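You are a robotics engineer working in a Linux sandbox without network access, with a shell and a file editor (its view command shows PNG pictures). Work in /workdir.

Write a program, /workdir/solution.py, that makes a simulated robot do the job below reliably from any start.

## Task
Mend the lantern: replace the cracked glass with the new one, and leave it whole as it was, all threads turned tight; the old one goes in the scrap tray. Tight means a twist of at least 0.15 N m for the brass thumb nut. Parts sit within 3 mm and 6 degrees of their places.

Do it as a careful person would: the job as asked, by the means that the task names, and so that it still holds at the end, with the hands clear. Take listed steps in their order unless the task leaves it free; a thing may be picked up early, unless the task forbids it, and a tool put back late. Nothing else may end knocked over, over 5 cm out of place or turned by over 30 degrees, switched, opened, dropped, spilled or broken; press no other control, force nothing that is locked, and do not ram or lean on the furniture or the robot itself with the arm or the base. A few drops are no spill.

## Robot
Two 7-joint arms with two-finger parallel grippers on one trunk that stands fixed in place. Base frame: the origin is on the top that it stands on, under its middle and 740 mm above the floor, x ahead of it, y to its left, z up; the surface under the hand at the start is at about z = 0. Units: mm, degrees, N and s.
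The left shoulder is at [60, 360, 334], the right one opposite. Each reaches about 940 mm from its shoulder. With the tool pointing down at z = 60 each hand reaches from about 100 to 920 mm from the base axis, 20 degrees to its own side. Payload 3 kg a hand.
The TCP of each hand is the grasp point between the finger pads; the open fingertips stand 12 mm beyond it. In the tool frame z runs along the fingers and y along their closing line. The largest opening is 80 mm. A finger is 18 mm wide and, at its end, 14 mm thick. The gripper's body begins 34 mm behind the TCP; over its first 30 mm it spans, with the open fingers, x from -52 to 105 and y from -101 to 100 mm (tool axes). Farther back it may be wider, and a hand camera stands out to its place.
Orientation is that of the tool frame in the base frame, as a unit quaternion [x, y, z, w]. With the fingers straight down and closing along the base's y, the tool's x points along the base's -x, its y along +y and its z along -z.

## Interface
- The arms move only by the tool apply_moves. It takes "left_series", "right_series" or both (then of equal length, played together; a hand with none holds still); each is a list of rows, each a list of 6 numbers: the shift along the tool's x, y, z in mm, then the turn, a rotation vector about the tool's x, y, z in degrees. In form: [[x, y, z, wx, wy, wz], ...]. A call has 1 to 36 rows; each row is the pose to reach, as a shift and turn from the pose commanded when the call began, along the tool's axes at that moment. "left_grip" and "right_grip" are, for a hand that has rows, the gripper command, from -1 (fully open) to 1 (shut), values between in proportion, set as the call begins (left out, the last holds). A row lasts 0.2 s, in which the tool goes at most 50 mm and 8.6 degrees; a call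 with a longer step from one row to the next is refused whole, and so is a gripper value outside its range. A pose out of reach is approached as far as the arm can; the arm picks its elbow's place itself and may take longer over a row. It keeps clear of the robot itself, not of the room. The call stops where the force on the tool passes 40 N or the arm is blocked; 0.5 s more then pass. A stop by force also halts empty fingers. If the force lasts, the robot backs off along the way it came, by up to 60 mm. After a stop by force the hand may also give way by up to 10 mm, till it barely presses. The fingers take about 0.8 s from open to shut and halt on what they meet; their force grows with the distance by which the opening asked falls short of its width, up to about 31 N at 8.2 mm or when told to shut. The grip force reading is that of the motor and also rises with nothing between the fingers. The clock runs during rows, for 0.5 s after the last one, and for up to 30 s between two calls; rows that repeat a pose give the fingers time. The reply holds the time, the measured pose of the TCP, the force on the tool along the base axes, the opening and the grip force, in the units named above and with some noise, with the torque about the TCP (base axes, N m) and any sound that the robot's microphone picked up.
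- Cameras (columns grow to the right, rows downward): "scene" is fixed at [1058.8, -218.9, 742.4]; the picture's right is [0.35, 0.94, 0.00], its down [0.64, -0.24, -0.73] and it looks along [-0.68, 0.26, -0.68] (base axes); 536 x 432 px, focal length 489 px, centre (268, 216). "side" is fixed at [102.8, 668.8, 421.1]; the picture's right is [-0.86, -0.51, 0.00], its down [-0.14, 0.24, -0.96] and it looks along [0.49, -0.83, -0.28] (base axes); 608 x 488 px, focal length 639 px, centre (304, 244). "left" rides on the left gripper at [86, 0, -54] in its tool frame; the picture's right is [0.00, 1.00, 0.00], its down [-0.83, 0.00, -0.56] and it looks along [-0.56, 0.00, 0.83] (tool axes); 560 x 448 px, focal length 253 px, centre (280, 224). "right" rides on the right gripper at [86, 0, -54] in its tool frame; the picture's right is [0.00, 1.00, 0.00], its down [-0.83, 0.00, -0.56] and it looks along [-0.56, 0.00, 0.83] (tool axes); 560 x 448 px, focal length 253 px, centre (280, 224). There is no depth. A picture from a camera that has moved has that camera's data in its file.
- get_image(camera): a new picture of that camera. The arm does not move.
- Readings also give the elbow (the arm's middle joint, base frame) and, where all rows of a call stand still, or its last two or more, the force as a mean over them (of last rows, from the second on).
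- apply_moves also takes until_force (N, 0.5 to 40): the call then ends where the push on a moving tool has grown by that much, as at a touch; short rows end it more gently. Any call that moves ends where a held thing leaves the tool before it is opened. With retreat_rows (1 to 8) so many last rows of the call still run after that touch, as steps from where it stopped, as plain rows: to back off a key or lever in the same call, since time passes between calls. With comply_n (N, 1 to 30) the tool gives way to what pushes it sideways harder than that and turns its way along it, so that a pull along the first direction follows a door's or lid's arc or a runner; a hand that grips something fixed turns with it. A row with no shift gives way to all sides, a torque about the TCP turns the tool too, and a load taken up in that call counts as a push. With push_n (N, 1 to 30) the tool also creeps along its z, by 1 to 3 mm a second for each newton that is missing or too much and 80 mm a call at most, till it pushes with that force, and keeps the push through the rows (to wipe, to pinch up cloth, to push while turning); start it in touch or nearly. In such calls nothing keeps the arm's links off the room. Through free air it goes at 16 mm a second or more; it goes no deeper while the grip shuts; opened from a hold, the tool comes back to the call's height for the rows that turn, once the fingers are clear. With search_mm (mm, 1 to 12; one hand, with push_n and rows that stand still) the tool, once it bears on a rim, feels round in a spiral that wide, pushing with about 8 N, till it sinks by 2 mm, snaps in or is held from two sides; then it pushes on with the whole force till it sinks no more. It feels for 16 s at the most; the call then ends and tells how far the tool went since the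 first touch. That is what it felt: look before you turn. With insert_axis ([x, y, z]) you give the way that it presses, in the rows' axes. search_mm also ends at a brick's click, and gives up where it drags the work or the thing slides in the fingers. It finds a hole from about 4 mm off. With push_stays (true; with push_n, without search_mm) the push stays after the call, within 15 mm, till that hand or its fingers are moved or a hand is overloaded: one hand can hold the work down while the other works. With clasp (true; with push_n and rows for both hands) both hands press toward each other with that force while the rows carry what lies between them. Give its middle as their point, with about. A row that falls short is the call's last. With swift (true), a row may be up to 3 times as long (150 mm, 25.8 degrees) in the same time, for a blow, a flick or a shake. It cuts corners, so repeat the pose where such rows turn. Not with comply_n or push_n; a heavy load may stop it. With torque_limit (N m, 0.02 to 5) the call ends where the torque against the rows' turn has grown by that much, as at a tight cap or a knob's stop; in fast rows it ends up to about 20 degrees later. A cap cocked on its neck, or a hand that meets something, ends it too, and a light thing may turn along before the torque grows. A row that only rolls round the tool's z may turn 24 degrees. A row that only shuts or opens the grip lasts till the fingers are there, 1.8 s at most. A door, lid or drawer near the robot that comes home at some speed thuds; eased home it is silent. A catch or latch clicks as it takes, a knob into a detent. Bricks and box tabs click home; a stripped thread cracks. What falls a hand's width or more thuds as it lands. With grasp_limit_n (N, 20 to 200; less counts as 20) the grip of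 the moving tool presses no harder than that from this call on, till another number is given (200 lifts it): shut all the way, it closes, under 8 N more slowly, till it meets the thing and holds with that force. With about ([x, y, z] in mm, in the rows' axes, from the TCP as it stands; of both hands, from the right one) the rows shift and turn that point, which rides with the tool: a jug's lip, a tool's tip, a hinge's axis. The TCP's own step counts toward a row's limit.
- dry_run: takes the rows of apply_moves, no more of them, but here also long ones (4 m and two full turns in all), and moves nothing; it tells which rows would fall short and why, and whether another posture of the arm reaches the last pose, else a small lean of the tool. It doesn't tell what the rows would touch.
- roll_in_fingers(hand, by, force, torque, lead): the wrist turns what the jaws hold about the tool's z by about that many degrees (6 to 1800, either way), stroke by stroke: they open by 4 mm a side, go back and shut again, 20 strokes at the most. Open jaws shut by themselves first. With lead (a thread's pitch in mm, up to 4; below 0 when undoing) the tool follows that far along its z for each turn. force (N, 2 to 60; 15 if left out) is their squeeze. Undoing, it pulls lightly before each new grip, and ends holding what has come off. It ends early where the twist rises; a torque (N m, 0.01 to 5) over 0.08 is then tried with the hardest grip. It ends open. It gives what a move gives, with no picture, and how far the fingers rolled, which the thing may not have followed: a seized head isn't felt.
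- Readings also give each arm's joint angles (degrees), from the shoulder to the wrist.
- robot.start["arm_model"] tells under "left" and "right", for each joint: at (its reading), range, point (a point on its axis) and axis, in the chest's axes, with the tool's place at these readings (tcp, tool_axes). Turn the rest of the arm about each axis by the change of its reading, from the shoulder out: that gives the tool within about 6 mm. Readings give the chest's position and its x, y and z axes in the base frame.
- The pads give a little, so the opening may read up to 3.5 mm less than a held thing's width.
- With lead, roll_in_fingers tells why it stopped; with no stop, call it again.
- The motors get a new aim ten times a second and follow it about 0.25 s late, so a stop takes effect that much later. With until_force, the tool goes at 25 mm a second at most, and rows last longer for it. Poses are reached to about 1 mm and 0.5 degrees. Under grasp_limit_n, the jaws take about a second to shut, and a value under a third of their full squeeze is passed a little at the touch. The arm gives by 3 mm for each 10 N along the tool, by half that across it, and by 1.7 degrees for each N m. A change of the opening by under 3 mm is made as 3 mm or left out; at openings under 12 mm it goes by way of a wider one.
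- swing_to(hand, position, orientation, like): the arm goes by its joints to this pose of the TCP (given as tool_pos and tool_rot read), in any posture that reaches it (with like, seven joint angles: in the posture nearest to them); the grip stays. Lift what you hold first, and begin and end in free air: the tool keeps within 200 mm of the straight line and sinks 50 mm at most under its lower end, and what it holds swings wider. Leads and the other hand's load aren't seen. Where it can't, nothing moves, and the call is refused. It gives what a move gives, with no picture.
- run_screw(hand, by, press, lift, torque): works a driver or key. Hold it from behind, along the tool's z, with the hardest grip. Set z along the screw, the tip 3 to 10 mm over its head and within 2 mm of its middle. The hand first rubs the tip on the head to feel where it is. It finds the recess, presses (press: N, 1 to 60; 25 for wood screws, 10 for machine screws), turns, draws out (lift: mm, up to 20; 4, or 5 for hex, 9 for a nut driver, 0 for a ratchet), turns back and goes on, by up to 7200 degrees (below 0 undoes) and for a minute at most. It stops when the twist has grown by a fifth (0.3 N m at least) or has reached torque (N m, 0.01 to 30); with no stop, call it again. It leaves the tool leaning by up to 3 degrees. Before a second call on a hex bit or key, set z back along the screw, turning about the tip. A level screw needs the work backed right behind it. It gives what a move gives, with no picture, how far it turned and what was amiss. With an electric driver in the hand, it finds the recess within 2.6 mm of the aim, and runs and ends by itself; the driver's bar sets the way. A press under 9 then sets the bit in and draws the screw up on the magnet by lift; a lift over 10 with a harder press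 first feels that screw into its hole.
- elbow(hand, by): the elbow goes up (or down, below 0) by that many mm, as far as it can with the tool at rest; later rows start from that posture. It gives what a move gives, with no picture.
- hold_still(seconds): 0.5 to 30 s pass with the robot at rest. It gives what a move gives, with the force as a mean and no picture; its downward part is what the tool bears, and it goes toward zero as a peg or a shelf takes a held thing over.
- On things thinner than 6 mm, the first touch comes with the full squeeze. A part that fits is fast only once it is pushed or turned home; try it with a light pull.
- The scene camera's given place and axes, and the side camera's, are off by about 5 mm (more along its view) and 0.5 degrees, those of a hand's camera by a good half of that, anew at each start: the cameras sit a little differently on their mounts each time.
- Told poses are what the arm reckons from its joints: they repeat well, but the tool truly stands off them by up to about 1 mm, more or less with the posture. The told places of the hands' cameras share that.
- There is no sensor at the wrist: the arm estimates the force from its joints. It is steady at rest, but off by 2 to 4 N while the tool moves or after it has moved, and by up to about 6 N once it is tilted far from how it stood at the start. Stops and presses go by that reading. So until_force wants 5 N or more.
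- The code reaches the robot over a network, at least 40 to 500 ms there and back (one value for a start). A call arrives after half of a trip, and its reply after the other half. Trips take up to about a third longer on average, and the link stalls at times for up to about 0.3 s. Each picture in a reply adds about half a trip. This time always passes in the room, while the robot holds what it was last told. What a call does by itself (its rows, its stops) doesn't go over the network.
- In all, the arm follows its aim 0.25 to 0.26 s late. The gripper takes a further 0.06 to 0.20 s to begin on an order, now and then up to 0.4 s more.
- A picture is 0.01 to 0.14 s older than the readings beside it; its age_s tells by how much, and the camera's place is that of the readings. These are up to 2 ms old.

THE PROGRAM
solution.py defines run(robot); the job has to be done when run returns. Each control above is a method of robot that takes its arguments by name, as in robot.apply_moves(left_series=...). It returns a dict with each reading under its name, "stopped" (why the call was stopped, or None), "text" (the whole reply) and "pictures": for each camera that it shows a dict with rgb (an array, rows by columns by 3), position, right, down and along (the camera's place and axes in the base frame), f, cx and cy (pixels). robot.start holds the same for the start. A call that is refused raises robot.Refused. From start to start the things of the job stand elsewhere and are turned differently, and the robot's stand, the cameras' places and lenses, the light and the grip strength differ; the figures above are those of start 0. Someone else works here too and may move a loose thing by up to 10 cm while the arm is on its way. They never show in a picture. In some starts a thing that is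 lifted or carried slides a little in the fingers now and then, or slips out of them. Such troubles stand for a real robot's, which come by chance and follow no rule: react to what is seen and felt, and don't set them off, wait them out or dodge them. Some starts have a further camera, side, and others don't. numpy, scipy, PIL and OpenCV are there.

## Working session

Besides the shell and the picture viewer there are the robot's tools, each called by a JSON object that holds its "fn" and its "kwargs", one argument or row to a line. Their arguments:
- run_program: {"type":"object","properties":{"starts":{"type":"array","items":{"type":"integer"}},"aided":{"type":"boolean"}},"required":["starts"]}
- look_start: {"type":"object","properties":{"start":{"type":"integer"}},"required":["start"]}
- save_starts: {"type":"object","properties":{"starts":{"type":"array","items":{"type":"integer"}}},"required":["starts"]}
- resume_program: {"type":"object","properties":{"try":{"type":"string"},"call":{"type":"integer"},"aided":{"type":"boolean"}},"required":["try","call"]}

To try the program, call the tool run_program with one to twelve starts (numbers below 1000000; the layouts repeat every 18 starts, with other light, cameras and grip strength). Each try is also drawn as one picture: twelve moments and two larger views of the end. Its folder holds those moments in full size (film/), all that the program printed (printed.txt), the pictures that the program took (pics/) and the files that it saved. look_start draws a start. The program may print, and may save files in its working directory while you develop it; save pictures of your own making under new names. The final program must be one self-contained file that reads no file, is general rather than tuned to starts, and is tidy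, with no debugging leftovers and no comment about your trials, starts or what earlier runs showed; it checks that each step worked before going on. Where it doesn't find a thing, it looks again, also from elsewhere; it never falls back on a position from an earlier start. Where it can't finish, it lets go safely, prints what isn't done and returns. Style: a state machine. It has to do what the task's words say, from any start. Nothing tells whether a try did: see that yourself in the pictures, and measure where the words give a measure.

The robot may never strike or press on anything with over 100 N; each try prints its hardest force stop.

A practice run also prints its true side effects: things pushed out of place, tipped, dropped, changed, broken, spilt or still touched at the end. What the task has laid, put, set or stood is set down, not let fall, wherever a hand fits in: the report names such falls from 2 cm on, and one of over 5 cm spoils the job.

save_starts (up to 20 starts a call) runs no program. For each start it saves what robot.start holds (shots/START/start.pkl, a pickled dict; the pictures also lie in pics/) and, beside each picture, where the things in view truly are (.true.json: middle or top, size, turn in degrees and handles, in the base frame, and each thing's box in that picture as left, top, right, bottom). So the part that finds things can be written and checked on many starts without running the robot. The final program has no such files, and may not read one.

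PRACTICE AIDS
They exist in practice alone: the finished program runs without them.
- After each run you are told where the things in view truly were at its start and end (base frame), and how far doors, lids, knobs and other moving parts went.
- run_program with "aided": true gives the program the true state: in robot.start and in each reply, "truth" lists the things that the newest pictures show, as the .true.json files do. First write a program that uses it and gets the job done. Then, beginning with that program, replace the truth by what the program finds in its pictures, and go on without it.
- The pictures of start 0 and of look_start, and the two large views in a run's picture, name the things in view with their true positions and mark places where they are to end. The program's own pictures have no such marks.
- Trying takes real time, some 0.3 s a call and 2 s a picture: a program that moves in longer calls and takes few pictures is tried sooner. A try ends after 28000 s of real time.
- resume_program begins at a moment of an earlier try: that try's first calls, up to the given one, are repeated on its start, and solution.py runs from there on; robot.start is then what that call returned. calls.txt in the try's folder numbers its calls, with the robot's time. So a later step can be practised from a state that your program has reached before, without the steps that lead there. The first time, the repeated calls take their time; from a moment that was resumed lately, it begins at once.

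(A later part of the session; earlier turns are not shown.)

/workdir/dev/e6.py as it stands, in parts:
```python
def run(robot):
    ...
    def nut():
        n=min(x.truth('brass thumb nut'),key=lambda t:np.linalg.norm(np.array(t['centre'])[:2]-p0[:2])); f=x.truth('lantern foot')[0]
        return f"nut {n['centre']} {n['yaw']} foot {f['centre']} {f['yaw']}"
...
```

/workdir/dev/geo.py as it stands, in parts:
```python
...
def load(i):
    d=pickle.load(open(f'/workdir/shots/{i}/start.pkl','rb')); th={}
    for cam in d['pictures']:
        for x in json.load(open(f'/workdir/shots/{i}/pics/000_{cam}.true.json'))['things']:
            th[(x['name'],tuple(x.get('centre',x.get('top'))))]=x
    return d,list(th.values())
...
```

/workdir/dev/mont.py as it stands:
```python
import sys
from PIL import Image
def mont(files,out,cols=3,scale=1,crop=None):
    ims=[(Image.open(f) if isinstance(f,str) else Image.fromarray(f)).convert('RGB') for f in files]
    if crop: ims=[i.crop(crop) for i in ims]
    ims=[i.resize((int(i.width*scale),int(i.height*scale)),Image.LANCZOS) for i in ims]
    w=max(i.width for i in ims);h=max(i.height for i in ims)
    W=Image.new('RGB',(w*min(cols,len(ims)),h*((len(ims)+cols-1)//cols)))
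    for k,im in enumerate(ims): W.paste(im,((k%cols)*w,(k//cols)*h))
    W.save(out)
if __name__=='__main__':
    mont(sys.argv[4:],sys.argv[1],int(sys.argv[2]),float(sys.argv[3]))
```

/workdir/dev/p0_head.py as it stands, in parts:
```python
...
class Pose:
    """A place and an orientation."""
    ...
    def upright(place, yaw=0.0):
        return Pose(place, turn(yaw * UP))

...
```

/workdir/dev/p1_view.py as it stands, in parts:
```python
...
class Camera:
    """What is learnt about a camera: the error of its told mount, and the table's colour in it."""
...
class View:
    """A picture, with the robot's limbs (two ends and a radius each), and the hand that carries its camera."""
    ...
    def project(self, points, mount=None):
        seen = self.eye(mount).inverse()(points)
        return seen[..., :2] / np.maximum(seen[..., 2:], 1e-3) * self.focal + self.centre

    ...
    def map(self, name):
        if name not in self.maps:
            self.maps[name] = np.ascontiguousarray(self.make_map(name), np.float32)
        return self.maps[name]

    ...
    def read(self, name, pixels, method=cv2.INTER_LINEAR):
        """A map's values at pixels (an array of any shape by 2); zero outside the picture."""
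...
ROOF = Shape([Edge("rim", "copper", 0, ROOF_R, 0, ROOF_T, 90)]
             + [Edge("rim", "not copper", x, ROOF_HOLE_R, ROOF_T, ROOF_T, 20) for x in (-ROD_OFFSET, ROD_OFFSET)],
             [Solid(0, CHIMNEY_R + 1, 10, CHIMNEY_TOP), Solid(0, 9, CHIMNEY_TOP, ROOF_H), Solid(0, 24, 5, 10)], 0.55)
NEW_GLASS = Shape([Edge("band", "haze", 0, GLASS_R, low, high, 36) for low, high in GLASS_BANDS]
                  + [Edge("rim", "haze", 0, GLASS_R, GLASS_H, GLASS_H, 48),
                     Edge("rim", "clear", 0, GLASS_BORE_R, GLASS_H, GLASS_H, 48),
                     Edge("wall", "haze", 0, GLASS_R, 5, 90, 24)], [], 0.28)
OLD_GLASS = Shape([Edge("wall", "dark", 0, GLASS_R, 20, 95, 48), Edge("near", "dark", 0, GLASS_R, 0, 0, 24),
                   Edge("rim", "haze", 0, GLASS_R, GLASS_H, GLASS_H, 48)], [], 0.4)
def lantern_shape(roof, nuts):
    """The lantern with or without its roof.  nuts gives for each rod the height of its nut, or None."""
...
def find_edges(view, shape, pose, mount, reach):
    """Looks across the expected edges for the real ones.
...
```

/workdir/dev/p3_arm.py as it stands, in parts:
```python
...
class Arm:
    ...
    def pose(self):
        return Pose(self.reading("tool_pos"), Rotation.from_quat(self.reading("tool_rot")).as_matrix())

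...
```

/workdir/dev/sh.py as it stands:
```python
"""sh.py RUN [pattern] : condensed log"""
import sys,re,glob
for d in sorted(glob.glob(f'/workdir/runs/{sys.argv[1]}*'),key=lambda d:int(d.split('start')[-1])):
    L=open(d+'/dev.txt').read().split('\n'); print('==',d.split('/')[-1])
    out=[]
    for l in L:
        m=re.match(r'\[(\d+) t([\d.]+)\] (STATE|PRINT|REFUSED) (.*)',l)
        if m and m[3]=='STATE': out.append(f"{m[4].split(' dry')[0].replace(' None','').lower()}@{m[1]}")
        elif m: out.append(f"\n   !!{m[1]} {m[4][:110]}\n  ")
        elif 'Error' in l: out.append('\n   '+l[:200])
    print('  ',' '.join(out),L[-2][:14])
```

```bash
cd /workdir; python3 dev/sh.py 013; grep -n "fit\|STATE\|PRINT" runs/013_start11/dev.txt | sed 's/ thumb nut//g;s/thumb nut//g;s/ t0\.0//;s/tern foot//' | cut -c1-190 | sed -n 3,50p
```

```text
== 013_start0
   survey@0 unscrew nut@24 put_aside nut@176 unscrew nut@185 put_aside nut@321 pick_up roof@330 put_aside roof@344 pick_up cracked glass@353 scrap cracked glass@367 pick_up new glass@376 
   !!384 PICK_UP: the new glass is not where it was
   search new glass@385 pick_up new glass@394 
   !!402 PICK_UP: the new glass is not where it was
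   search new glass@403 pick_up new glass@412 
   !!420 PICK_UP: the new glass is not where it was
   search new glass@421 pick_up new glass@430 
   !!438 PICK_UP: the new glass is not where it was
   search new glass@439 pick_up new glass@448 
   !!456 PICK_UP: the new glass is not where it was
   search new glass@457 pick_up new glass@466 
   !!474 PICK_UP: the new glass is not where it was
   
   !!475 Not done.
   [475 t657.1] P
== 013_start3
   survey@0 search new glass@24 
   !!33 SEARCH: the new glass is not in sight
   search new glass@34 unscrew nut@43 put_aside nut@165 unscrew nut@175 put_aside nut@307 pick_up roof@316 put_aside roof@330 pick_up cracked glass@339 
   !!347 PICK_UP: the lantern is not in sight
   pick_up cracked glass@348 
   !!356 PICK_UP: the lantern is not in sight
   pick_up cracked glass@357 
   !!363 PICK_UP: the lantern is not in sight
   pick_up cracked glass@364 
   !!372 PICK_UP: the lantern is not in sight
   pick_up cracked glass@373 
   !!380 PICK_UP: the lantern is not in sight
   pick_up cracked glass@381 
   !!387 PICK_UP: the lantern is not in sight
   
   !!388 Not done.
   [388 t565.2] P
== 013_start5
   survey@0 unscrew nut@24 put_aside nut@181 unscrew nut@191 put_aside nut@327 
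   !!329 PUT_ASIDE: the nut left the fingers
   search nut@331 pick_up roof@340 put_aside roof@353 pick_up cracked glass@362 
   !!370 PICK_UP: the lantern is not in sight
   pick_up cracked glass@371 
   !!379 PICK_UP: the lantern is not in sight
   pick_up cracked glass@380 
   !!388 PICK_UP: the lantern is not in sight
   pick_up cracked glass@389 
   !!397 PICK_UP: the lantern is not in sight
   pick_up cracked glass@398 
   !!405 PICK_UP: the lantern is not in sight
   pick_up cracked glass@406 
   !!414 PICK_UP: the lantern is not in sight
   
   !!415 Not done.
   [415 t652.5] P
== 013_start11
   survey@0 unscrew nut@24 put_aside nut@171 
   !!178 PUT_ASIDE: the nut does not come to stand
   put_aside nut@179 unscrew nut@188 put_aside nut@327 pick_up roof@337 
   !!340 PICK_UP: the lantern is not in sight
   pick_up roof@341 
   !!344 PICK_UP: the lantern is not in sight
   pick_up roof@345 
   !!348 PICK_UP: the lantern is not in sight
   pick_up roof@349 
   !!352 PICK_UP: the lantern is not in sight
   pick_up roof@353 
   !!356 PICK_UP: the lantern is not in sight
   pick_up roof@357 
   !!360 PICK_UP: the lantern is not in sight
   
   !!361 Not done.
   [361 t496.2] P
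11:[24 t31.4]   fit NEW_GLASS [4, 5, 6] [105.8 142.6   0. ] y0.0 d[-0.7  0.1  0. ] s0.45 ok  glass [106.0, 143.0, 55.0] y78.0 t0 | ked glass [389.0, 35.0, 73.0] y135.0 t0
12:[24 t31.4] STATE UNSCREW nut dry 6 real 33
14:[27 t35.7]   fit LANTERN [10] [389.4  35.2   0. ] y-224.7 d[ 0.2 -0.2  0. ] s0.98 ok   [389.0, 35.0, 71.0] y135.0 t0
18:[32 t41.0]   fit NUT [11, 12] [350.3  74.2 131.2] y-224.7 d[-0.   0.3  0.2] s0.98 ok  [428.0, -4.0, 137.0] y135.0 t0 | [350.0, 74.0, 137.0] y135.0 t0
37:[52 t69.7]   fit NUT [13, 14] [350.8  73.5 132.5] y-224.7 d[ 0.5 -0.7  1.2] s0.92 ok  [429.0, -3.0, 137.0] y136.0 t0 | [351.0, 74.0, 138.0] y103.0 t0
56:[72 t96.8]   fit NUT [15, 16] [350.8  73.  133.6] y-224.7 d[-0.  -0.5  1.1] s0.96 ok  [430.0, -4.0, 137.0] y136.0 t0 | [351.0, 73.0, 139.0] y58.0 t0
75:[92 t123.0]   fit NUT [17, 18] [350.8  72.5 134.1] y-224.7 d[ 0.  -0.5  0.5] s0.97 ok  [430.0, -3.0, 137.0] y136.0 t0 | [351.0, 73.0, 140.0] y13.0 t0
94:[112 t149.0]   fit NUT [19, 20] [350.   73.  135.3] y-224.7 d[-0.8  0.5  1.2] s0.95 ok  [430.0, -3.0, 137.0] y136.0 t0 | [350.0, 73.0, 141.0] y-32.0 t0
113:[132 t175.7]   fit NUT [21, 22] [350.1  72.8 135.9] y-224.7 d[ 0.1 -0.1  0.6] s0.93 ok  [429.0, -3.0, 137.0] y136.0 t0 | [350.0, 73.0, 142.0] y-77.0 t0
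132:[152 t202.8]   fit NUT [23, 24] [349.6  73.  137.1] y-224.7 d[-0.5  0.2  1.1] s0.97 ok  [429.0, -3.0, 137.0] y136.0 t0 | [350.0, 73.0, 143.0] y-122.0 t0
151:[171 t229.3]   fit NUT [25] [349.4  73.2 158.4] y-10.2 t0.5 d[-0.7  0.4  0.1] s1.00 ok  [429.0, -3.0, 137.0] y136.0 t0 | [350.0, 73.0, 164.0] y-167.0 t0
152:[171 t229.3] STATE PUT_ASIDE nut dry 7 real 411
155:[175 t242.9]   fit NUT [26] [541.   78.7  25.6] y-197.8 t0.4 d[0.1 0.3 0.1] s0.82 ok  [429.0, -3.0, 137.0] y136.0 t0 | [540.0, 78.0, 31.0] y6.0 t1
159:[178 t249.0] PRINT PUT_ASIDE: the nut does not come to stand
161:[179 t250.3] STATE PUT_ASIDE nut dry 8 real 451
163:[182 t253.6]   fit NUT [27] [540.9  77.9  24. ] y-197.5 t0.3 d[ 0.1 -0.2 -0.1] s0.74 ok  [429.0, -3.0, 137.0] y136.0 t0 | [540.0, 78.0, 30.0] y6.0 t1
169:[188 t262.6]   fit NUT [28] [545.1  83.4   0. ] y0.0 d[-0.6  2.7  0. ] s1.00 ok  [429.0, -3.0, 137.0] y136.0 t0 | [544.0, 83.0, 6.0] y6.0 t0
170:[188 t262.6] STATE UNSCREW nut dry 9 real 476
172:[191 t266.8]   fit LANTERN [29] [390.   35.8   0. ] y-223.8 d[1.4 1.4 0. ] s0.97 ok   [389.0, 35.0, 71.0] y136.0 t0
177:[197 t273.9]   fit NUT [30, 31] [429.7  -2.2 131.4] y-223.8 d[-0.   0.1  0.4] s0.98 ok  [429.0, -3.0, 137.0] y136.0 t0 | [544.0, 83.0, 6.0] y6.0 t0
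191:[212 t294.6]   fit NUT [32, 33] [429.9  -0.8 132.2] y-223.8 d[0.2 1.3 0.8] s0.69 ok  [429.0, -1.0, 138.0] y38.0 t0 | [544.0, 83.0, 6.0] y6.0 t0
204:[226 t314.0]   fit NUT [34, 35] [429.8  -0.7 132.9] y-223.8 d[-0.2  0.1  0.7] s0.92 ok  [429.0, -1.0, 139.0] y-53.0 t0 | [544.0, 83.0, 6.0] y6.0 t0
217:[240 t333.3]   fit NUT [36, 37] [430.8  -0.6 133.7] y-223.8 d[1.1 0.1 0.8] s0.92 ok  [430.0, -1.0, 140.0] y-141.0 t0 | [544.0, 83.0, 6.0] y6.0 t0
230:[254 t353.0]   fit NUT [38, 39] [430.9  -0.6 134.3] y-223.8 d[ 0.1 -0.   0.5] s0.91 ok  [431.0, -1.0, 140.0] y129.0 t0 | [544.0, 83.0, 6.0] y6.0 t0
243:[268 t371.5]   fit NUT [40, 41] [431.1  -0.8 135.2] y-223.8 d[ 0.2 -0.2  0.9] s0.88 ok  [431.0, -1.0, 141.0] y37.0 t0 | [544.0, 83.0, 6.0] y6.0 t0
258:[284 t392.3]   fit NUT [42, 43] [431.3  -1.1 136.1] y-223.8 d[ 0.2 -0.3  0.9] s0.91 ok  [431.0, -1.0, 142.0] y-53.0 t0 | [544.0, 83.0, 6.0] y6.0 t0
273:[300 t413.1]   fit NUT [44, 45] [431.4  -1.3 136.8] y-223.8 d[ 0.1 -0.1  0.7] s0.95 ok  [431.0, -1.0, 143.0] y-143.0 t0 | [544.0, 83.0, 6.0] y6.0 t0
286:[314 t431.6]   fit NUT [46, 47] [431.9  -1.  137.2] y-223.8 d[0.5 0.3 0.4] s0.86 ok  [431.0, -1.0, 143.0] y127.0 t0 | [544.0, 83.0, 6.0] y6.0 t0
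299:[327 t451.0]   fit NUT [48] [432.1  -0.3 158.4] y-190.0 t0.4 d[0.  0.4 0.3] s0.78 ok  [432.0, -1.0, 164.0] y36.0 t0 | [544.0, 83.0, 6.0] y6.0 t0
300:[327 t451.0] STATE PUT_ASIDE nut dry 10 real 763
303:[331 t463.1]   fit NUT [49] [437.8 201.   26. ] y-244.0 t0.7 d[-0.1 -0.5  0.1] s0.97 ok  [437.0, 201.0, 32.0] y-18.0 t0 | [544.0, 83.0, 6.0] y6.0 t0
309:[337 t472.2]   fit NUT [50] [437.6 201.3   0. ] y0.0 d[2.7 2.7 0. ] s1.00 ok  [437.0, 201.0, 6.0] y-18.0 t0 | [544.0, 83.0, 6.0] y6.0 t0
310:[337 t472.2] STATE PICK_UP roof dry 11 real 791
312:[340 t476.8]   fit LANTERN [51] [386.7  36.7   0. ] y-227.3 d[-5.5 -0.4  0. ] s0.35 BAD   [383.0, 24.0, 71.0] y153.0 t0
313:[340 t476.8]   fit LANTERN [51] [507.6 -47.7   0. ] y-178.7 d[ -0.7 -14.8   0. ] s0.12 BAD   [383.0, 24.0, 71.0] y153.0 t0
314:[340 t476.8] PRINT PICK_UP: the lantern is not in sight
316:[341 t478.5] STATE PICK_UP roof dry 12 real 796
318:[344 t480.1]   fit LANTERN [52] [390.1  36.5   0. ] y-225.6 d[-2.1 -0.5  0. ] s0.30 BAD   [383.0, 24.0, 71.0] y153.0 t0
319:[344 t480.1]   fit LANTERN [52] [526.4 -96.6   0. ] y-185.6 d[ 7.7 -3.7  0. ] s0.15 BAD   [383.0, 24.0, 71.0] y153.0 t0
320:[344 t480.1] PRINT PICK_UP: the lantern is not in sight
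322:[345 t481.8] STATE PICK_UP roof dry 13 real 799
324:[348 t483.8]   fit LANTERN [53] [394.1  36.1   0. ] y-223.0 d[ 1.9 -0.9  0. ] s0.30 BAD   [383.0, 24.0, 71.0] y153.0 t0
325:[348 t483.8]   fit LANTERN [53] [526.4 -96.6   0. ] y-179.7 d[ 6.2 -2.1  0. ] s0.17 BAD   [383.0, 24.0, 71.0] y153.0 t0
326:[348 t483.8] PRINT PICK_UP: the lantern is not in sight
328:[349 t485.5] STATE PICK_UP roof dry 14 real 803
330:[352 t487.6]   fit LANTERN [54] [392.2  37.1   0. ] y-223.8 d[0. 0. 0.] s0.00 BAD   [383.0, 24.0, 71.0] y153.0 t0
331:[352 t487.6]   fit LANTERN [54] [524.3 -91.6   0. ] y-176.8 d[  4.1 -12.1   0. ] s0.12 BAD   [383.0, 24.0, 71.0] y153.0 t0
332:[352 t487.6] PRINT PICK_UP: the lantern is not in sight
```

```bash
cd /workdir; S='s/ thumb nut//g;s/thumb nut//g;s/tern foot//;s/right_grip/g/;s/ tilt0\.[0-4]//'; sed -n '19,36p;147,168p;294,311p' runs/013_start11/dev.txt | sed "$S" | cut -c1-175; grep -n -A8 "^\[327 " runs/013_start5/dev.txt | sed "$S" | cut -c1-220 | head -14
```

```text
[33 t41.0]     r 2  [349.5  74.3 162.2] y-54.8 F[0.1, -1.7, 3.6] Tz0.22 w37.9 g0.0  
[34 t42.4]     r 2  [350.4  74.  162.3] y-55.3 F[0.9, -0.4, 2.0] Tz0.19 w37.9 g0.0  
[35 t43.5]     r 6 {'until_force': 7.0} [350.9  74.2 147.9] y-55.4 tilt0.5 F[-0.6, -1.0, 4.4] Tz0.12 w37.9 g0.0  
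[36 t45.3]     r 3 {'g': 1.0} [350.5  73.8 148.1] y-10.4 F[-0.3, -4.2, 8.3] Tz-0.02 w23.1 g41.5  
[37 t47.0]     r 3 {'g': 0.19999999999999996} [350.8  73.9 146.5] y-55.7 F[-0.7, 1.4, 1.1] Tz0.07 w31.9 g0.0  
[38 t48.9]     r 3 {'g': 1.0} [350.2  73.8 146.8] y-10.1 F[-2.6, -1.8, 3.4] Tz0.07 w22.5 g41.0  
[39 t50.4]     r 3 {'g': 0.19999999999999996} [350.5  74.1 146.6] y-55.5 F[0.5, -0.1, 1.7] Tz-0.16 w32.5 g0.3  
[40 t51.9]     r 3 {'g': 1.0} [350.4  73.6 146.7] y-9.9 F[-2.3, -4.9, 2.6] Tz0.02 w22.5 g41.0  
[41 t53.4]     r 3 {'g': 0.19999999999999996} [350.6  73.8 146.4] y-55.5 F[-0.8, -1.4, 1.1] Tz0.08 w32.5 g0.1  
[42 t55.4]     r 3 {'g': 1.0} [350.5  73.5 146.7] y-10.1 F[-0.4, -5.2, 5.3] Tz-0.05 w22.5 g41.0  
[43 t56.9]     r 3 {'g': 0.19999999999999996} [350.9  74.  146.4] y-55.5 F[-1.3, 0.1, 3.0] Tz-0.03 w32.5 g0.1  
[44 t59.0]     r 3 {'g': 1.0} [350.6  73.7 146.5] y-10.2 F[0.2, 0.1, 1.0] Tz0.0 w22.5 g40.8  
[45 t60.7]     r 3 {'g': 0.19999999999999996} [350.8  74.1 146.2] y-55.7 F[-1.2, 0.8, 2.5] Tz0.1 w32.5 g0.0  
[46 t62.2]     r 3 {'g': 1.0} [350.6  73.9 146.5] y-10.1 F[-1.3, -2.1, 2.6] Tz0.0 w22.5 g41.1  
[47 t63.9]     r 3 {'g': 0.19999999999999996} [350.5  74.1 146.4] y-55.7 F[-0.3, -2.0, 1.3] Tz-0.12 w32.5 g0.0  
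[48 t65.4]     r 3 {'g': 1.0} [350.4  73.8 146.4] y-10.3 F[0.3, 0.0, 1.4] Tz-0.18 w22.5 g40.8  
[49 t67.0]     r 1 {'g': 0.19999999999999996} [350.4  73.8 146.4] y-10.3 F[0.3, -0.3, 1.4] Tz-0.14 w32.5 g0.0  
[51 t68.1]     r 3  [350.4  73.7 146.3] y-55.5 F[0.1, -1.5, 0.7] Tz-0.04 w32.5 g0.0  
[167 t222.9]     r 3 {'g': 0.19999999999999996} [349.8  73.3 151.8] y-55.5 F[1.0, -1.2, 2.5] Tz0.02 w32.5 g0.0  
[168 t224.4]     r 3 {'g': 1.0} [349.3  73.6 151.8] y-10.0 F[0.8, -0.2, 1.5] Tz-0.07 w22.5 g41.8  
[169 t225.9]     r 2  [349.5  73.6 154.6] y-10.2 F[0.3, -1.3, 0.5] Tz-0.14 w22.5 g40.7  
[170 t227.0]     r 8 {'until_force': 7.0} [349.9  73.4 173.1] y-10.2 F[1.5, -1.6, 0.1] Tz-0.23 w22.5 g40.6  
[171 t229.3]   fit NUT [25] [349.4  73.2 158.4] y-10.2 t0.5 d[-0.7  0.4  0.1] s1.00 ok  [429.0, -3.0, 137.0] y136.0 t0 | [350.0, 73.0, 164.0] y-167.0 t0
[171 t229.3] STATE PUT_ASIDE nut dry 7 real 411
[173 t229.3]     r 36  [493.1  50.1 154.7] y-211.6 F[0.0, -1.9, 1.4] Tz0.01 w22.5 g41.1  
[174 t239.4]     r 14  [540.5  78.2  40.2] y-197.8 F[-0.3, -1.1, 0.4] Tz-0.06 w22.5 g41.3  
[175 t242.9]   fit NUT [26] [541.   78.7  25.6] y-197.8 t0.4 d[0.1 0.3 0.1] s0.82 ok  [429.0, -3.0, 137.0] y136.0 t0 | [540.0, 78.0, 31.0] y6.0 t1
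[176 t242.9]     r 2  [540.3  78.2  41.2] y-197.8 F[0.0, -1.1, 0.7] Tz-0.1 w22.5 g41.0  
[177 t244.3]     r 4 {'until_force': 7.0} [540.8  78.2  25.8] y-197.8 F[0.8, -1.1, 1.7] Tz0.05 w22.5 g41.2  
[178 t245.8]     r 16 {'until_force': 6.0} [545.5  83.6  22.7] y-198.1 tilt1.2 F[-0.3, -0.7, 1.8] Tz-0.05 w22.5 g41.4 stopped in row 13 (right hand): the arm was blocked (fore
[178 t249.0] PRINT PUT_ASIDE: the nut does not come to stand
[179 t249.0]     r 3 {'until_force': 15.0} [545.9  82.7  31.8] y-198.1 tilt1.2 F[-0.7, -0.1, -0.2] Tz-0.18 w22.5 g41.3  
[179 t250.3] STATE PUT_ASIDE nut dry 8 real 451
[181 t250.3]     r 4  [540.5  77.6  38.8] y-197.5 tilt1.1 F[2.0, -1.4, 0.3] Tz-0.18 w22.5 g40.9  
[182 t253.6]   fit NUT [27] [540.9  77.9  24. ] y-197.5 t0.3 d[ 0.1 -0.2 -0.1] s0.74 ok  [429.0, -3.0, 137.0] y136.0 t0 | [540.0, 78.0, 30.0] y6.0 t1
[183 t253.6]     r 2  [540.5  77.7  38.8] y-197.5 tilt1.1 F[1.9, -1.3, 0.3] Tz-0.17 w22.5 g41.1  
[184 t255.0]     r 3 {'until_force': 7.0} [539.7  78.   24.6] y-197.5 tilt0.9 F[0.1, -0.9, 2.5] Tz0.05 w22.5 g40.6  
[185 t256.3]     r 15 {'until_force': 6.0} [544.4  82.8  21.9] y-197.7 tilt0.9 F[-0.7, -0.3, 0.6] Tz-0.05 w22.5 g41.4 stopped in row 13 (right hand): the arm was blocked (fore
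[186 t259.6]     r 1 {'g': -0.08749999999999991} [544.6  83.1  22. ] y-197.7 tilt1.0 F[-0.4, -0.7, 1.1] Tz-0.07 w43.5 g0.0  
[187 t260.7]     r 6  [544.   82.9  78.5] y-197.7 tilt0.9 F[-1.1, -0.6, 2.5] Tz-0.25 w43.5 g0.0  
[322 t442.5]     r 4 {'g': 1.0} [432.1  -1.  152.2] y-189.6 F[-1.8, -0.6, 1.7] Tz-0.03 w22.5 g41.1  
[323 t444.2]     r 4 {'g': 0.19999999999999996} [432.4  -1.3 152. ] y-260.2 F[-0.2, -1.0, 2.1] Tz0.05 w32.5 g0.0  
[324 t445.9]     r 4 {'g': 1.0} [432.3  -1.1 152. ] y-189.8 F[0.5, -0.1, 2.1] Tz0.2 w24.0 g40.4  
[325 t447.6]     r 2  [432.6  -0.7 155.4] y-189.9 F[0.9, -1.3, 0.9] Tz0.01 w24.0 g40.9  
[326 t448.7]     r 8 {'until_force': 7.0} [432.4  -0.8 173.1] y-190.0 F[0.8, 0.2, 1.2] Tz-0.09 w24.0 g41.0  
[327 t451.0]   fit NUT [48] [432.1  -0.3 158.4] y-190.0 t0.4 d[0.  0.4 0.3] s0.78 ok  [432.0, -1.0, 164.0] y36.0 t0 | [544.0, 83.0, 6.0] y6.0 t0
[327 t451.0] STATE PUT_ASIDE nut dry 10 real 763
[329 t451.0]     r 36  [459.4 202.   41.1] y-237.6 tilt0.7 F[-0.7, -1.2, 2.1] Tz-0.13 w24.0 g40.9  
[330 t461.4]     r 5  [437.6 200.9  40.6] y-244.0 tilt0.5 F[0.7, -0.5, 2.2] Tz-0.19 w24.0 g41.2  
[331 t463.1]   fit NUT [49] [437.8 201.   26. ] y-244.0 t0.7 d[-0.1 -0.5  0.1] s0.97 ok  [437.0, 201.0, 32.0] y-18.0 t0 | [544.0, 83.0, 6.0] y6.0 t0
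[332 t463.1]     r 2  [437.6 200.4  41.3] y-244.0 F[1.1, -1.1, 1.7] Tz-0.2 w24.0 g41.6  
[333 t464.4]     r 4 {'until_force': 7.0} [437.9 201.2  25.4] y-244.0 F[0.2, -0.4, 2.7] Tz0.05 w24.0 g40.8  
[334 t465.9]     r 16 {'until_force': 6.0} [437.4 200.9  14.9] y-244.0 F[-0.8, -0.1, 2.6] Tz0.13 w24.0 g41.0 stopped in row 11 (right hand): the force on the tool changed by a
[335 t468.9]     r 1 {'g': -0.08749999999999991} [437.4 200.9  14.8] y-244.0 F[-0.8, -0.4, 2.5] Tz0.13 w43.9 g0.0  
[336 t470.3]     r 6  [437.5 200.8  71.9] y-244.0 F[0.4, -0.1, 0.6] Tz-0.16 w43.9 g0.2  
[337 t472.2]   fit NUT [50] [437.6 201.3   0. ] y0.0 t0.0 d[2.7 2.7 0. ] s1.00 ok  [437.0, 201.0, 6.0] y-18.0 t0 | [544.0, 83.0, 6.0] y6.0 t0
[337 t472.2] STATE PICK_UP roof dry 11 real 791
[339 t472.2]     r 17 {'g': -0.5} [391.8  36.4 240.5] y46.1 F[-0.5, -0.2, 2.4] Tz0.02 w60.0 g0.0  
297:[327 t515.2]   fit NUT [49] [433.3 -76.8 158.3] y-189.8 t0.1 d[ 1.  -0.4  0.7] s0.78 ok  [433.0, -77.0, 164.0] y35.0 t0 | [561.0, -30.0, 6.0] y-155.0 t0
298:[327 t515.2] STATE PUT_ASIDE nut dry 9 real 846
299-[329 t515.2]     r 25  [521.6  22.7 158.2] y-266.6 F[0.8, 0.8, -0.6] Tz0.16 w0.0 g23.6 stopped in row 13 (right hand): the held thing left the tool; the commanded pose is now the measured one ['heard: thud']
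300-[329 t521.8] PRINT PUT_ASIDE: the nut left the fingers
301-[330 t521.8]     r 1 {'g': 0.75} [521.4  22.7 158.1] y-266.5 F[1.0, 1.0, -0.5] Tz0.16 w10.0 g0.0  
302-[331 t523.2]     r 3 {'until_force': 15.0} [521.6  22.9 168. ] y-266.5 F[0.5, 1.1, -0.9] Tz0.11 w10.0 g0.0  
303-[331 t524.6] STATE SEARCH nut dry 10 real 858
304-[333 t524.6]     r 18 {'g': -1.0} [429.5 -54.2 449.6] y39.7 F[0.9, 0.4, -0.1] Tz0.16 w79.6 g0.0  
305-[336 t529.4]     r 14 {'g': -1.0} [430.3 100.8 449.7] y-40.2 F[1.2, 0.8, -0.7] Tz-0.02 w79.6 g0.1  
306-[339 t533.9]     r 24 {'g': -1.0} [581.4 -81.9 449.7] y-240.2 F[0.5, 0.5, -1.5] Tz0.1 w79.6 g0.0  
```

```bash
cd /workdir; grep "blocked" runs/013_start*/dev.txt | cut -c1-14,140-400; ls runs/013_start11/film; cat > dev/vw.py <<'E'
import sys,pickle,glob; sys.path.insert(0,'/workdir/dev')
from mont import *
exec(''.join(open(f).read() for f in sorted(glob.glob('/workdir/dev/p[0-8]_*.py'))))
np.set_printoptions(precision=1,suppress=True,linewidth=200)
def views(run): return pickle.load(open(f'/workdir/runs/{run}/views.pkl','rb'))
def mkv(d):
    cam=Camera(); cam.mount=d['mount']; cam.wood=d['wood']; cam.calibrated=bool(np.any(d['mount']))
    a=d['told'][1]; pic=dict(rgb=cv2.imdecode(d['jpg'],1),right=a[:,0],down=a[:,1],along=a[:,2],position=d['told'][0],f=d['f'],cx=d['c'][0]+.5,cy=d['c'][1]+.5)
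    v=View(pic,cam,d['limbs'],d['tool'] and Pose(*d['tool']),d['opening']); v.d=d; return v
def tr(d,name): return [x for x in d['truth'] or [] if x['name']==name]
def draw(v,shape=None,pose=None,k=2,reach=2.0,box=None):
    im=cv2.resize((v.rgb*(0.6+0.4*v.map('open')[...,None])).astype('u1'),None,fx=k,fy=k,interpolation=cv2.INTER_CUBIC)
    if shape:
        e=find_edges(v,shape,pose,None,reach)
        if e:
            P=v.project(pose(e[0])); ok=e[3]&(abs(((P-e[1])*e[2]).sum(-1))<1)
            for p,q,o,f in zip(P,e[1],ok,e[3]):
                cv2.circle(im,tuple(((p+.5)*k).astype(int)),1,(0,255,0) if o else (255,0,0) if f else (0,0,255),-1)
    return im if box is None else im[box[1]*k:box[3]*k,box[0]*k:box[2]*k]
E
python3 - <<'E'
import sys; sys.path.insert(0,'/workdir/dev')
from vw import *
V=views('013_start11'); mont([draw(mkv(V[i]),k=1) for i in(26,48,49,50)]+sorted(glob.glob('/workdir/runs/013_start11/film/*'))[5:7],'/workdir/v/a.png',3)
E
```

```text
runs/013_start1.4 stopped in row 13 (right hand): the arm was blocked (forearm on something outside); the commanded pose is now the measured one 
runs/013_start1.4 stopped in row 13 (right hand): the arm was blocked (forearm on something outside); the commanded pose is now the measured one 
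00_0s.png
01_20s.png
02_53s.png
03_76s.png
04_99s.png
05_124s.png
06_164s.png
07_205s.png
08_256s.png
09_316s.png
10_410s.png
11_496s.png
```

View /workdir/v/a.png

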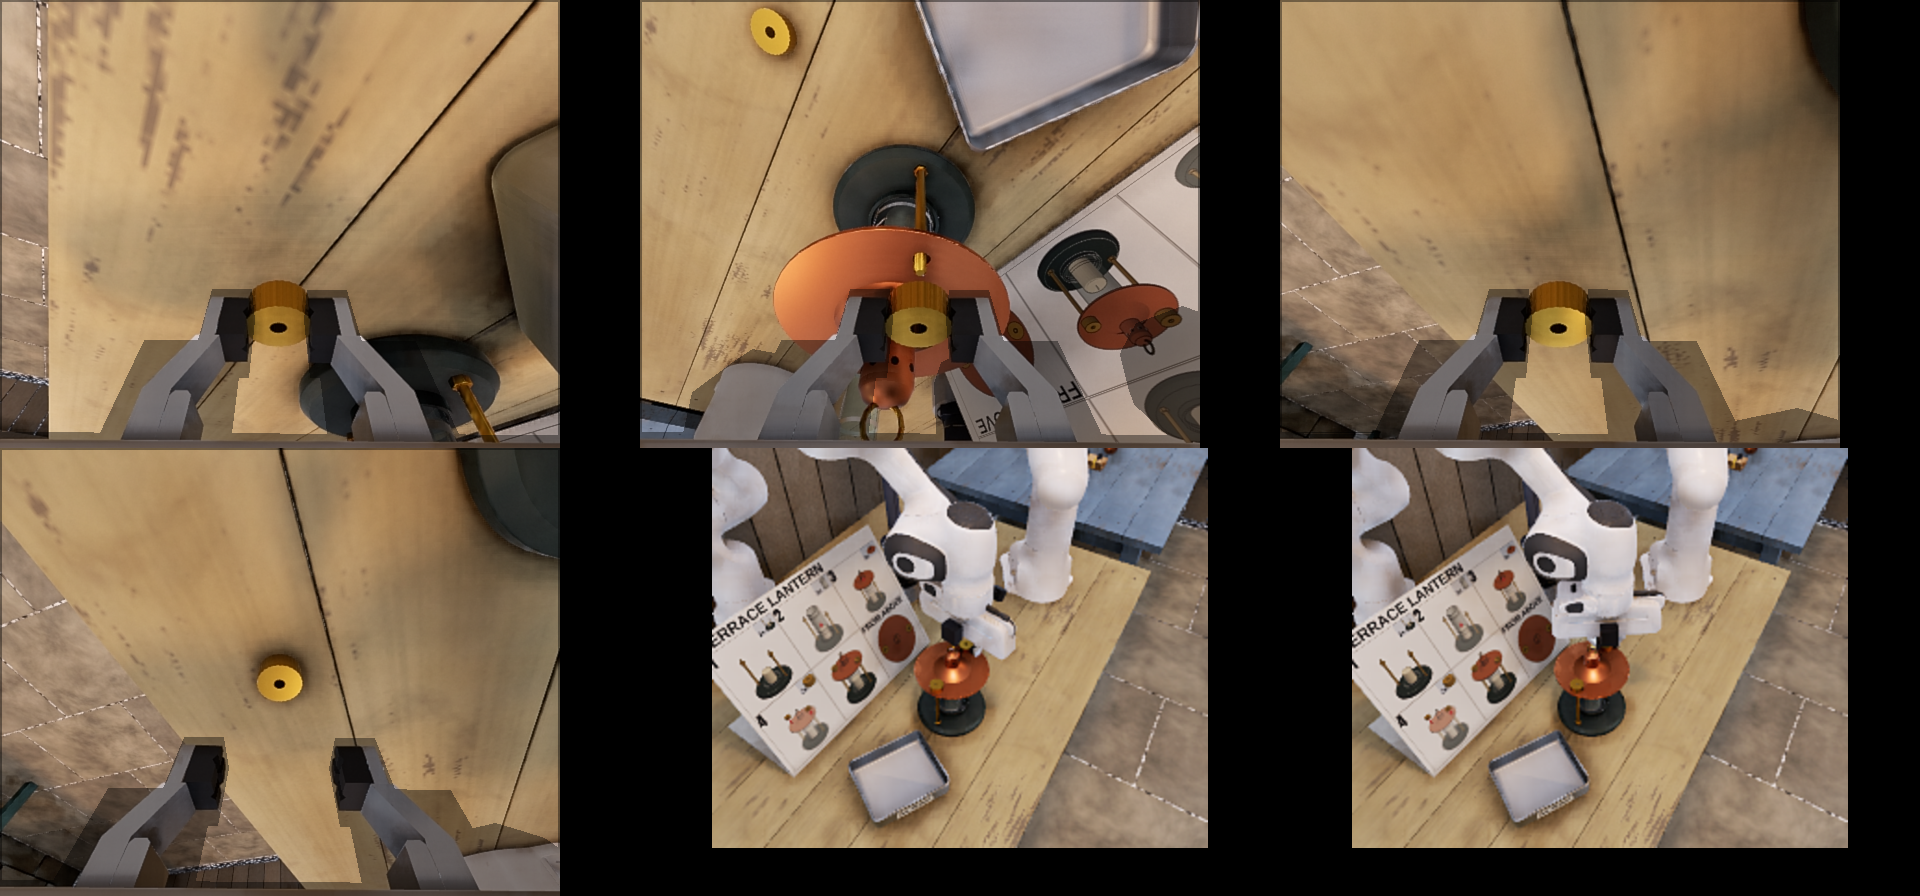

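```bash
cd /workdir; S='s/ thumb nut//g;s/thumb nut//g;s/tern foot//;s/right_grip/g/;s/ tilt0\.[0-4]//'; grep fit runs/013_start3/dev.txt | grep -v "fit NUT" | sed "$S" | cut -c1-150 | head -14;  grep fit runs/013_start0/dev.txt | grep -v "fit NUT" | sed "$S" | cut -c1-150 | sed -n 3,22p
```

```text
[24 t31.1]   fit LANTERN [7, 8, 9, 4, 5, 6] [494.9 -70.9   0. ] y-225.0 t0.0 d[-0.1  1.6  0. ] s0.96 ok [ 1.7 -3.3  0.2 -0.2 -0.1  0.1]  [495.0, -71.0
[24 t31.1]   fit NEW_GLASS [4, 5, 6] [505.5 138.3   0. ] y0.0 t0.0 d[0.5 0.8 0. ] s0.27 BAD  glass [506.0, 138.0, 55.0] y4.0 t0 | ked glass [495.0, -7
[33 t46.5]   fit NEW_GLASS [10, 11, 12] [505.1 138.1   0. ] y0.0 t0.0 d[-0.8  0.   0. ] s0.27 BAD  glass [506.0, 138.0, 55.0] y4.0 t0 | ked glass [495
[43 t61.9]   fit NEW_GLASS [13, 14, 15] [505.  137.9   0. ] y0.0 t0.0 d[ 0.1 -0.2  0. ] s0.29 ok  glass [506.0, 138.0, 55.0] y4.0 t0 | ked glass [495.
[46 t70.8]   fit LANTERN [16] [495.1 -71.2   0. ] y-225.1 t0.0 d[ 0.2 -0.3  0. ] s0.97 ok   [495.0, -71.0, 71.0] y135.0 t0
[178 t272.9]   fit LANTERN [34] [494.5 -69.6   0. ] y-223.5 t0.0 d[1. 2. 0.] s0.96 ok   [495.0, -70.0, 71.0] y137.0 t0
[319 t474.1]   fit LANTERN [56] [492.2 -72.2   0. ] y-224.3 t0.0 d[-0.5 -0.   0. ] s0.94 ok   [493.0, -72.0, 71.0] y136.0 t0
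[324 t480.6]   fit LANTERN [57] [492.3 -72.1   0. ] y-224.3 t0.0 d[0.1 0.1 0. ] s0.93 ok   [493.0, -72.0, 71.0] y136.0 t0
[330 t487.4]   fit ROOF [58] [492.  -71.1 154.4] y-224.3 t0.2 d[0.2 0.7 0.2] s0.95 ok  tern roof [492.0, -71.0, 187.0] y136.0 t0
[333 t492.9]   fit ROOF [59] [331.7  -3.5  25.5] y-217.6 t0.2 d[-0.   0.2  0.2] s0.98 ok  tern roof [332.0, -3.0, 58.0] y142.0 t0
[339 t502.4]   fit ROOF [60] [331.6  -4.2   0. ] y47.0 t0.0 d[11.5  3.5  0. ] s0.82 ok  tern roof [332.0, -4.0, 33.0] y142.0 t0
[342 t507.7]   fit LANTERN [61] [491.8 -72.4   0. ] y-224.4 t0.0 d[-0.5 -0.3  0. ] s0.71 ok   [493.0, -72.0, 71.0] y136.0 t0
[347 t514.0]   fit LANTERN [62] [492.2 -72.2   0. ] y-224.4 t0.0 d[0.4 0.2 0. ] s0.38 BAD   [493.0, -72.0, 71.0] y136.0 t0
[347 t514.0]   fit LANTERN [62] [492.2 -72.2   0. ] y-224.3 t0.0 d[4.4 4.1 0. ] s0.37 BAD   [493.0, -72.0, 71.0] y136.0 t0
[27 t32.3]   fit LANTERN [10] [389.3 -35.5   0. ] y-224.7 t0.0 d[ 0.  -0.1  0. ] s0.96 ok   [389.0, -35.0, 71.0] y135.0 t0
[188 t256.9]   fit LANTERN [30] [392.  -37.2   0. ] y-223.7 t0.0 d[1.1 1.2 0. ] s0.99 ok   [392.0, -37.0, 71.0] y136.0 t0
[333 t449.1]   fit LANTERN [52] [393.2 -38.1   0. ] y-222.5 t0.0 d[-2.  -1.9  0. ] s0.86 ok   [393.0, -39.0, 71.0] y139.0 t0
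[338 t455.2]   fit LANTERN [53] [393.7 -38.5   0. ] y-220.4 t0.0 d[ 0.5 -0.4  0. ] s0.84 ok   [393.0, -39.0, 71.0] y139.0 t0
[344 t461.8]   fit ROOF [54] [393.  -39.  154.5] y-221.3 t0.1 d[-0.5 -1.  -0. ] s0.94 ok  tern roof [393.0, -39.0, 187.0] y139.0 t0
[347 t467.5]   fit ROOF [55] [353.6 137.6  24.9] y-209.2 t0.0 d[-0.1  0.5  0.1] s0.96 ok  tern roof [353.0, 137.0, 58.0] y151.0 t0
[353 t476.4]   fit ROOF [56] [353.6 137.    0. ] y53.9 t0.0 d[11.8  3.7  0. ] s0.82 ok  tern roof [354.0, 137.0, 33.0] y151.0 t0
[356 t481.1]   fit LANTERN [57] [393.6 -38.4   0. ] y-220.9 t0.0 d[-0.1  0.1  0. ] s0.74 ok   [393.0, -39.0, 71.0] y139.0 t0
[361 t486.9]   fit LANTERN [58] [393.5 -38.6   0. ] y-220.6 t0.0 d[-0.1 -0.1  0. ] s0.49 BAD   [393.0, -39.0, 71.0] y139.0 t0
[361 t486.9]   fit LANTERN [58] [393.4 -38.5   0. ] y-220.6 t0.0 d[3.9 3.9 0. ] s0.51 ok   [393.0, -39.0, 71.0] y139.0 t0
[367 t495.2]   fit OLD_GLASS [59] [393.7 -38.9  86.9] y-198.2 t1.8 d[-0.2 -0.   0.7] s0.69 ok  ked glass [394.0, -39.0, 142.0] y139.0 t1
[371 t501.7]   fit OLD_GLASS [61] [ 622.9 -149.8   53.3] y-264.5 t0.2 d[-0.   0.3  0.1] s0.66 ok  ked glass [622.0, -149.0, 108.0] y73.0 t2
[379 t516.9]   fit NEW_GLASS [62] [233.2  78.1   0. ] y0.0 t0.0 d[-0.2 -0.1  0. ] s0.40 ok  glass [233.0, 79.0, 55.0] y7.0 t0 | ked glass [626.0, -148
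[384 t522.6]   fit NEW_GLASS [63] [233.9  78.3   0. ] y0.0 t0.0 d[ 0.7 -0.8  0. ] s0.21 BAD  glass [233.0, 79.0, 55.0] y7.0 t0 | ked glass [626.0, -14
[384 t522.6]   fit NEW_GLASS [63] [233.9  78.3   0. ] y0.0 t0.0 d[ 0.7 -0.8  0. ] s0.21 BAD  glass [233.0, 79.0, 55.0] y7.0 t0 | ked glass [626.0, -14
[394 t538.8]   fit NEW_GLASS [64, 65, 66] [233.2  78.3   0. ] y0.0 t0.0 d[0.  0.2 0. ] s0.39 ok  glass [233.0, 79.0, 55.0] y7.0 t0 | ked glass [626.0,
[397 t543.5]   fit NEW_GLASS [67] [233.2  77.9   0. ] y0.0 t0.0 d[-0.  -0.4  0. ] s0.40 ok  glass [233.0, 79.0, 55.0] y7.0 t0 | ked glass [626.0, -148
[402 t549.2]   fit NEW_GLASS [68] [234.   78.3   0. ] y0.0 t0.0 d[ 0.8 -0.7  0. ] s0.27 BAD  glass [233.0, 79.0, 55.0] y7.0 t0 | ked glass [626.0, -14
[402 t549.2]   fit NEW_GLASS [68] [234.   78.3   0. ] y0.0 t0.0 d[ 0.8 -0.7  0. ] s0.27 BAD  glass [233.0, 79.0, 55.0] y7.0 t0 | ked glass [626.0, -14
[412 t565.2]   fit NEW_GLASS [69, 70, 71] [233.2  78.3   0. ] y0.0 t0.0 d[0.  0.4 0. ] s0.40 ok  glass [233.0, 79.0, 55.0] y7.0 t0 | ked glass [626.0,
```

```bash
cd /workdir; python3 - <<'E'
import sys; sys.path.insert(0,'/workdir/dev')
from vw import *
V=views('013_start0'); L=Pose.upright([393.5,-38.6,0],139.3); sh=lantern_shape(False,[None,None]); G=Pose.upright([233.3,78.2,0])
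B=(140,40,420,420)
ims=[draw(mkv(V[57]),sh,L,box=B),draw(mkv(V[58]),sh,L,box=B),draw(mkv(V[56]),ROOF,Pose.upright([353.6,137,0],151),box=B),draw(mkv(V[62]),NEW_GLASS,G,box=B),draw(mkv(V[63]),NEW_GLASS,G,box=B),draw(mkv(V[59]),OLD_GLASS,Pose.upright([393.7,-38.9,86.9]),box=B)]
mont(ims,'/workdir/v/a.png',3)
E
```

```text
(no output)
```

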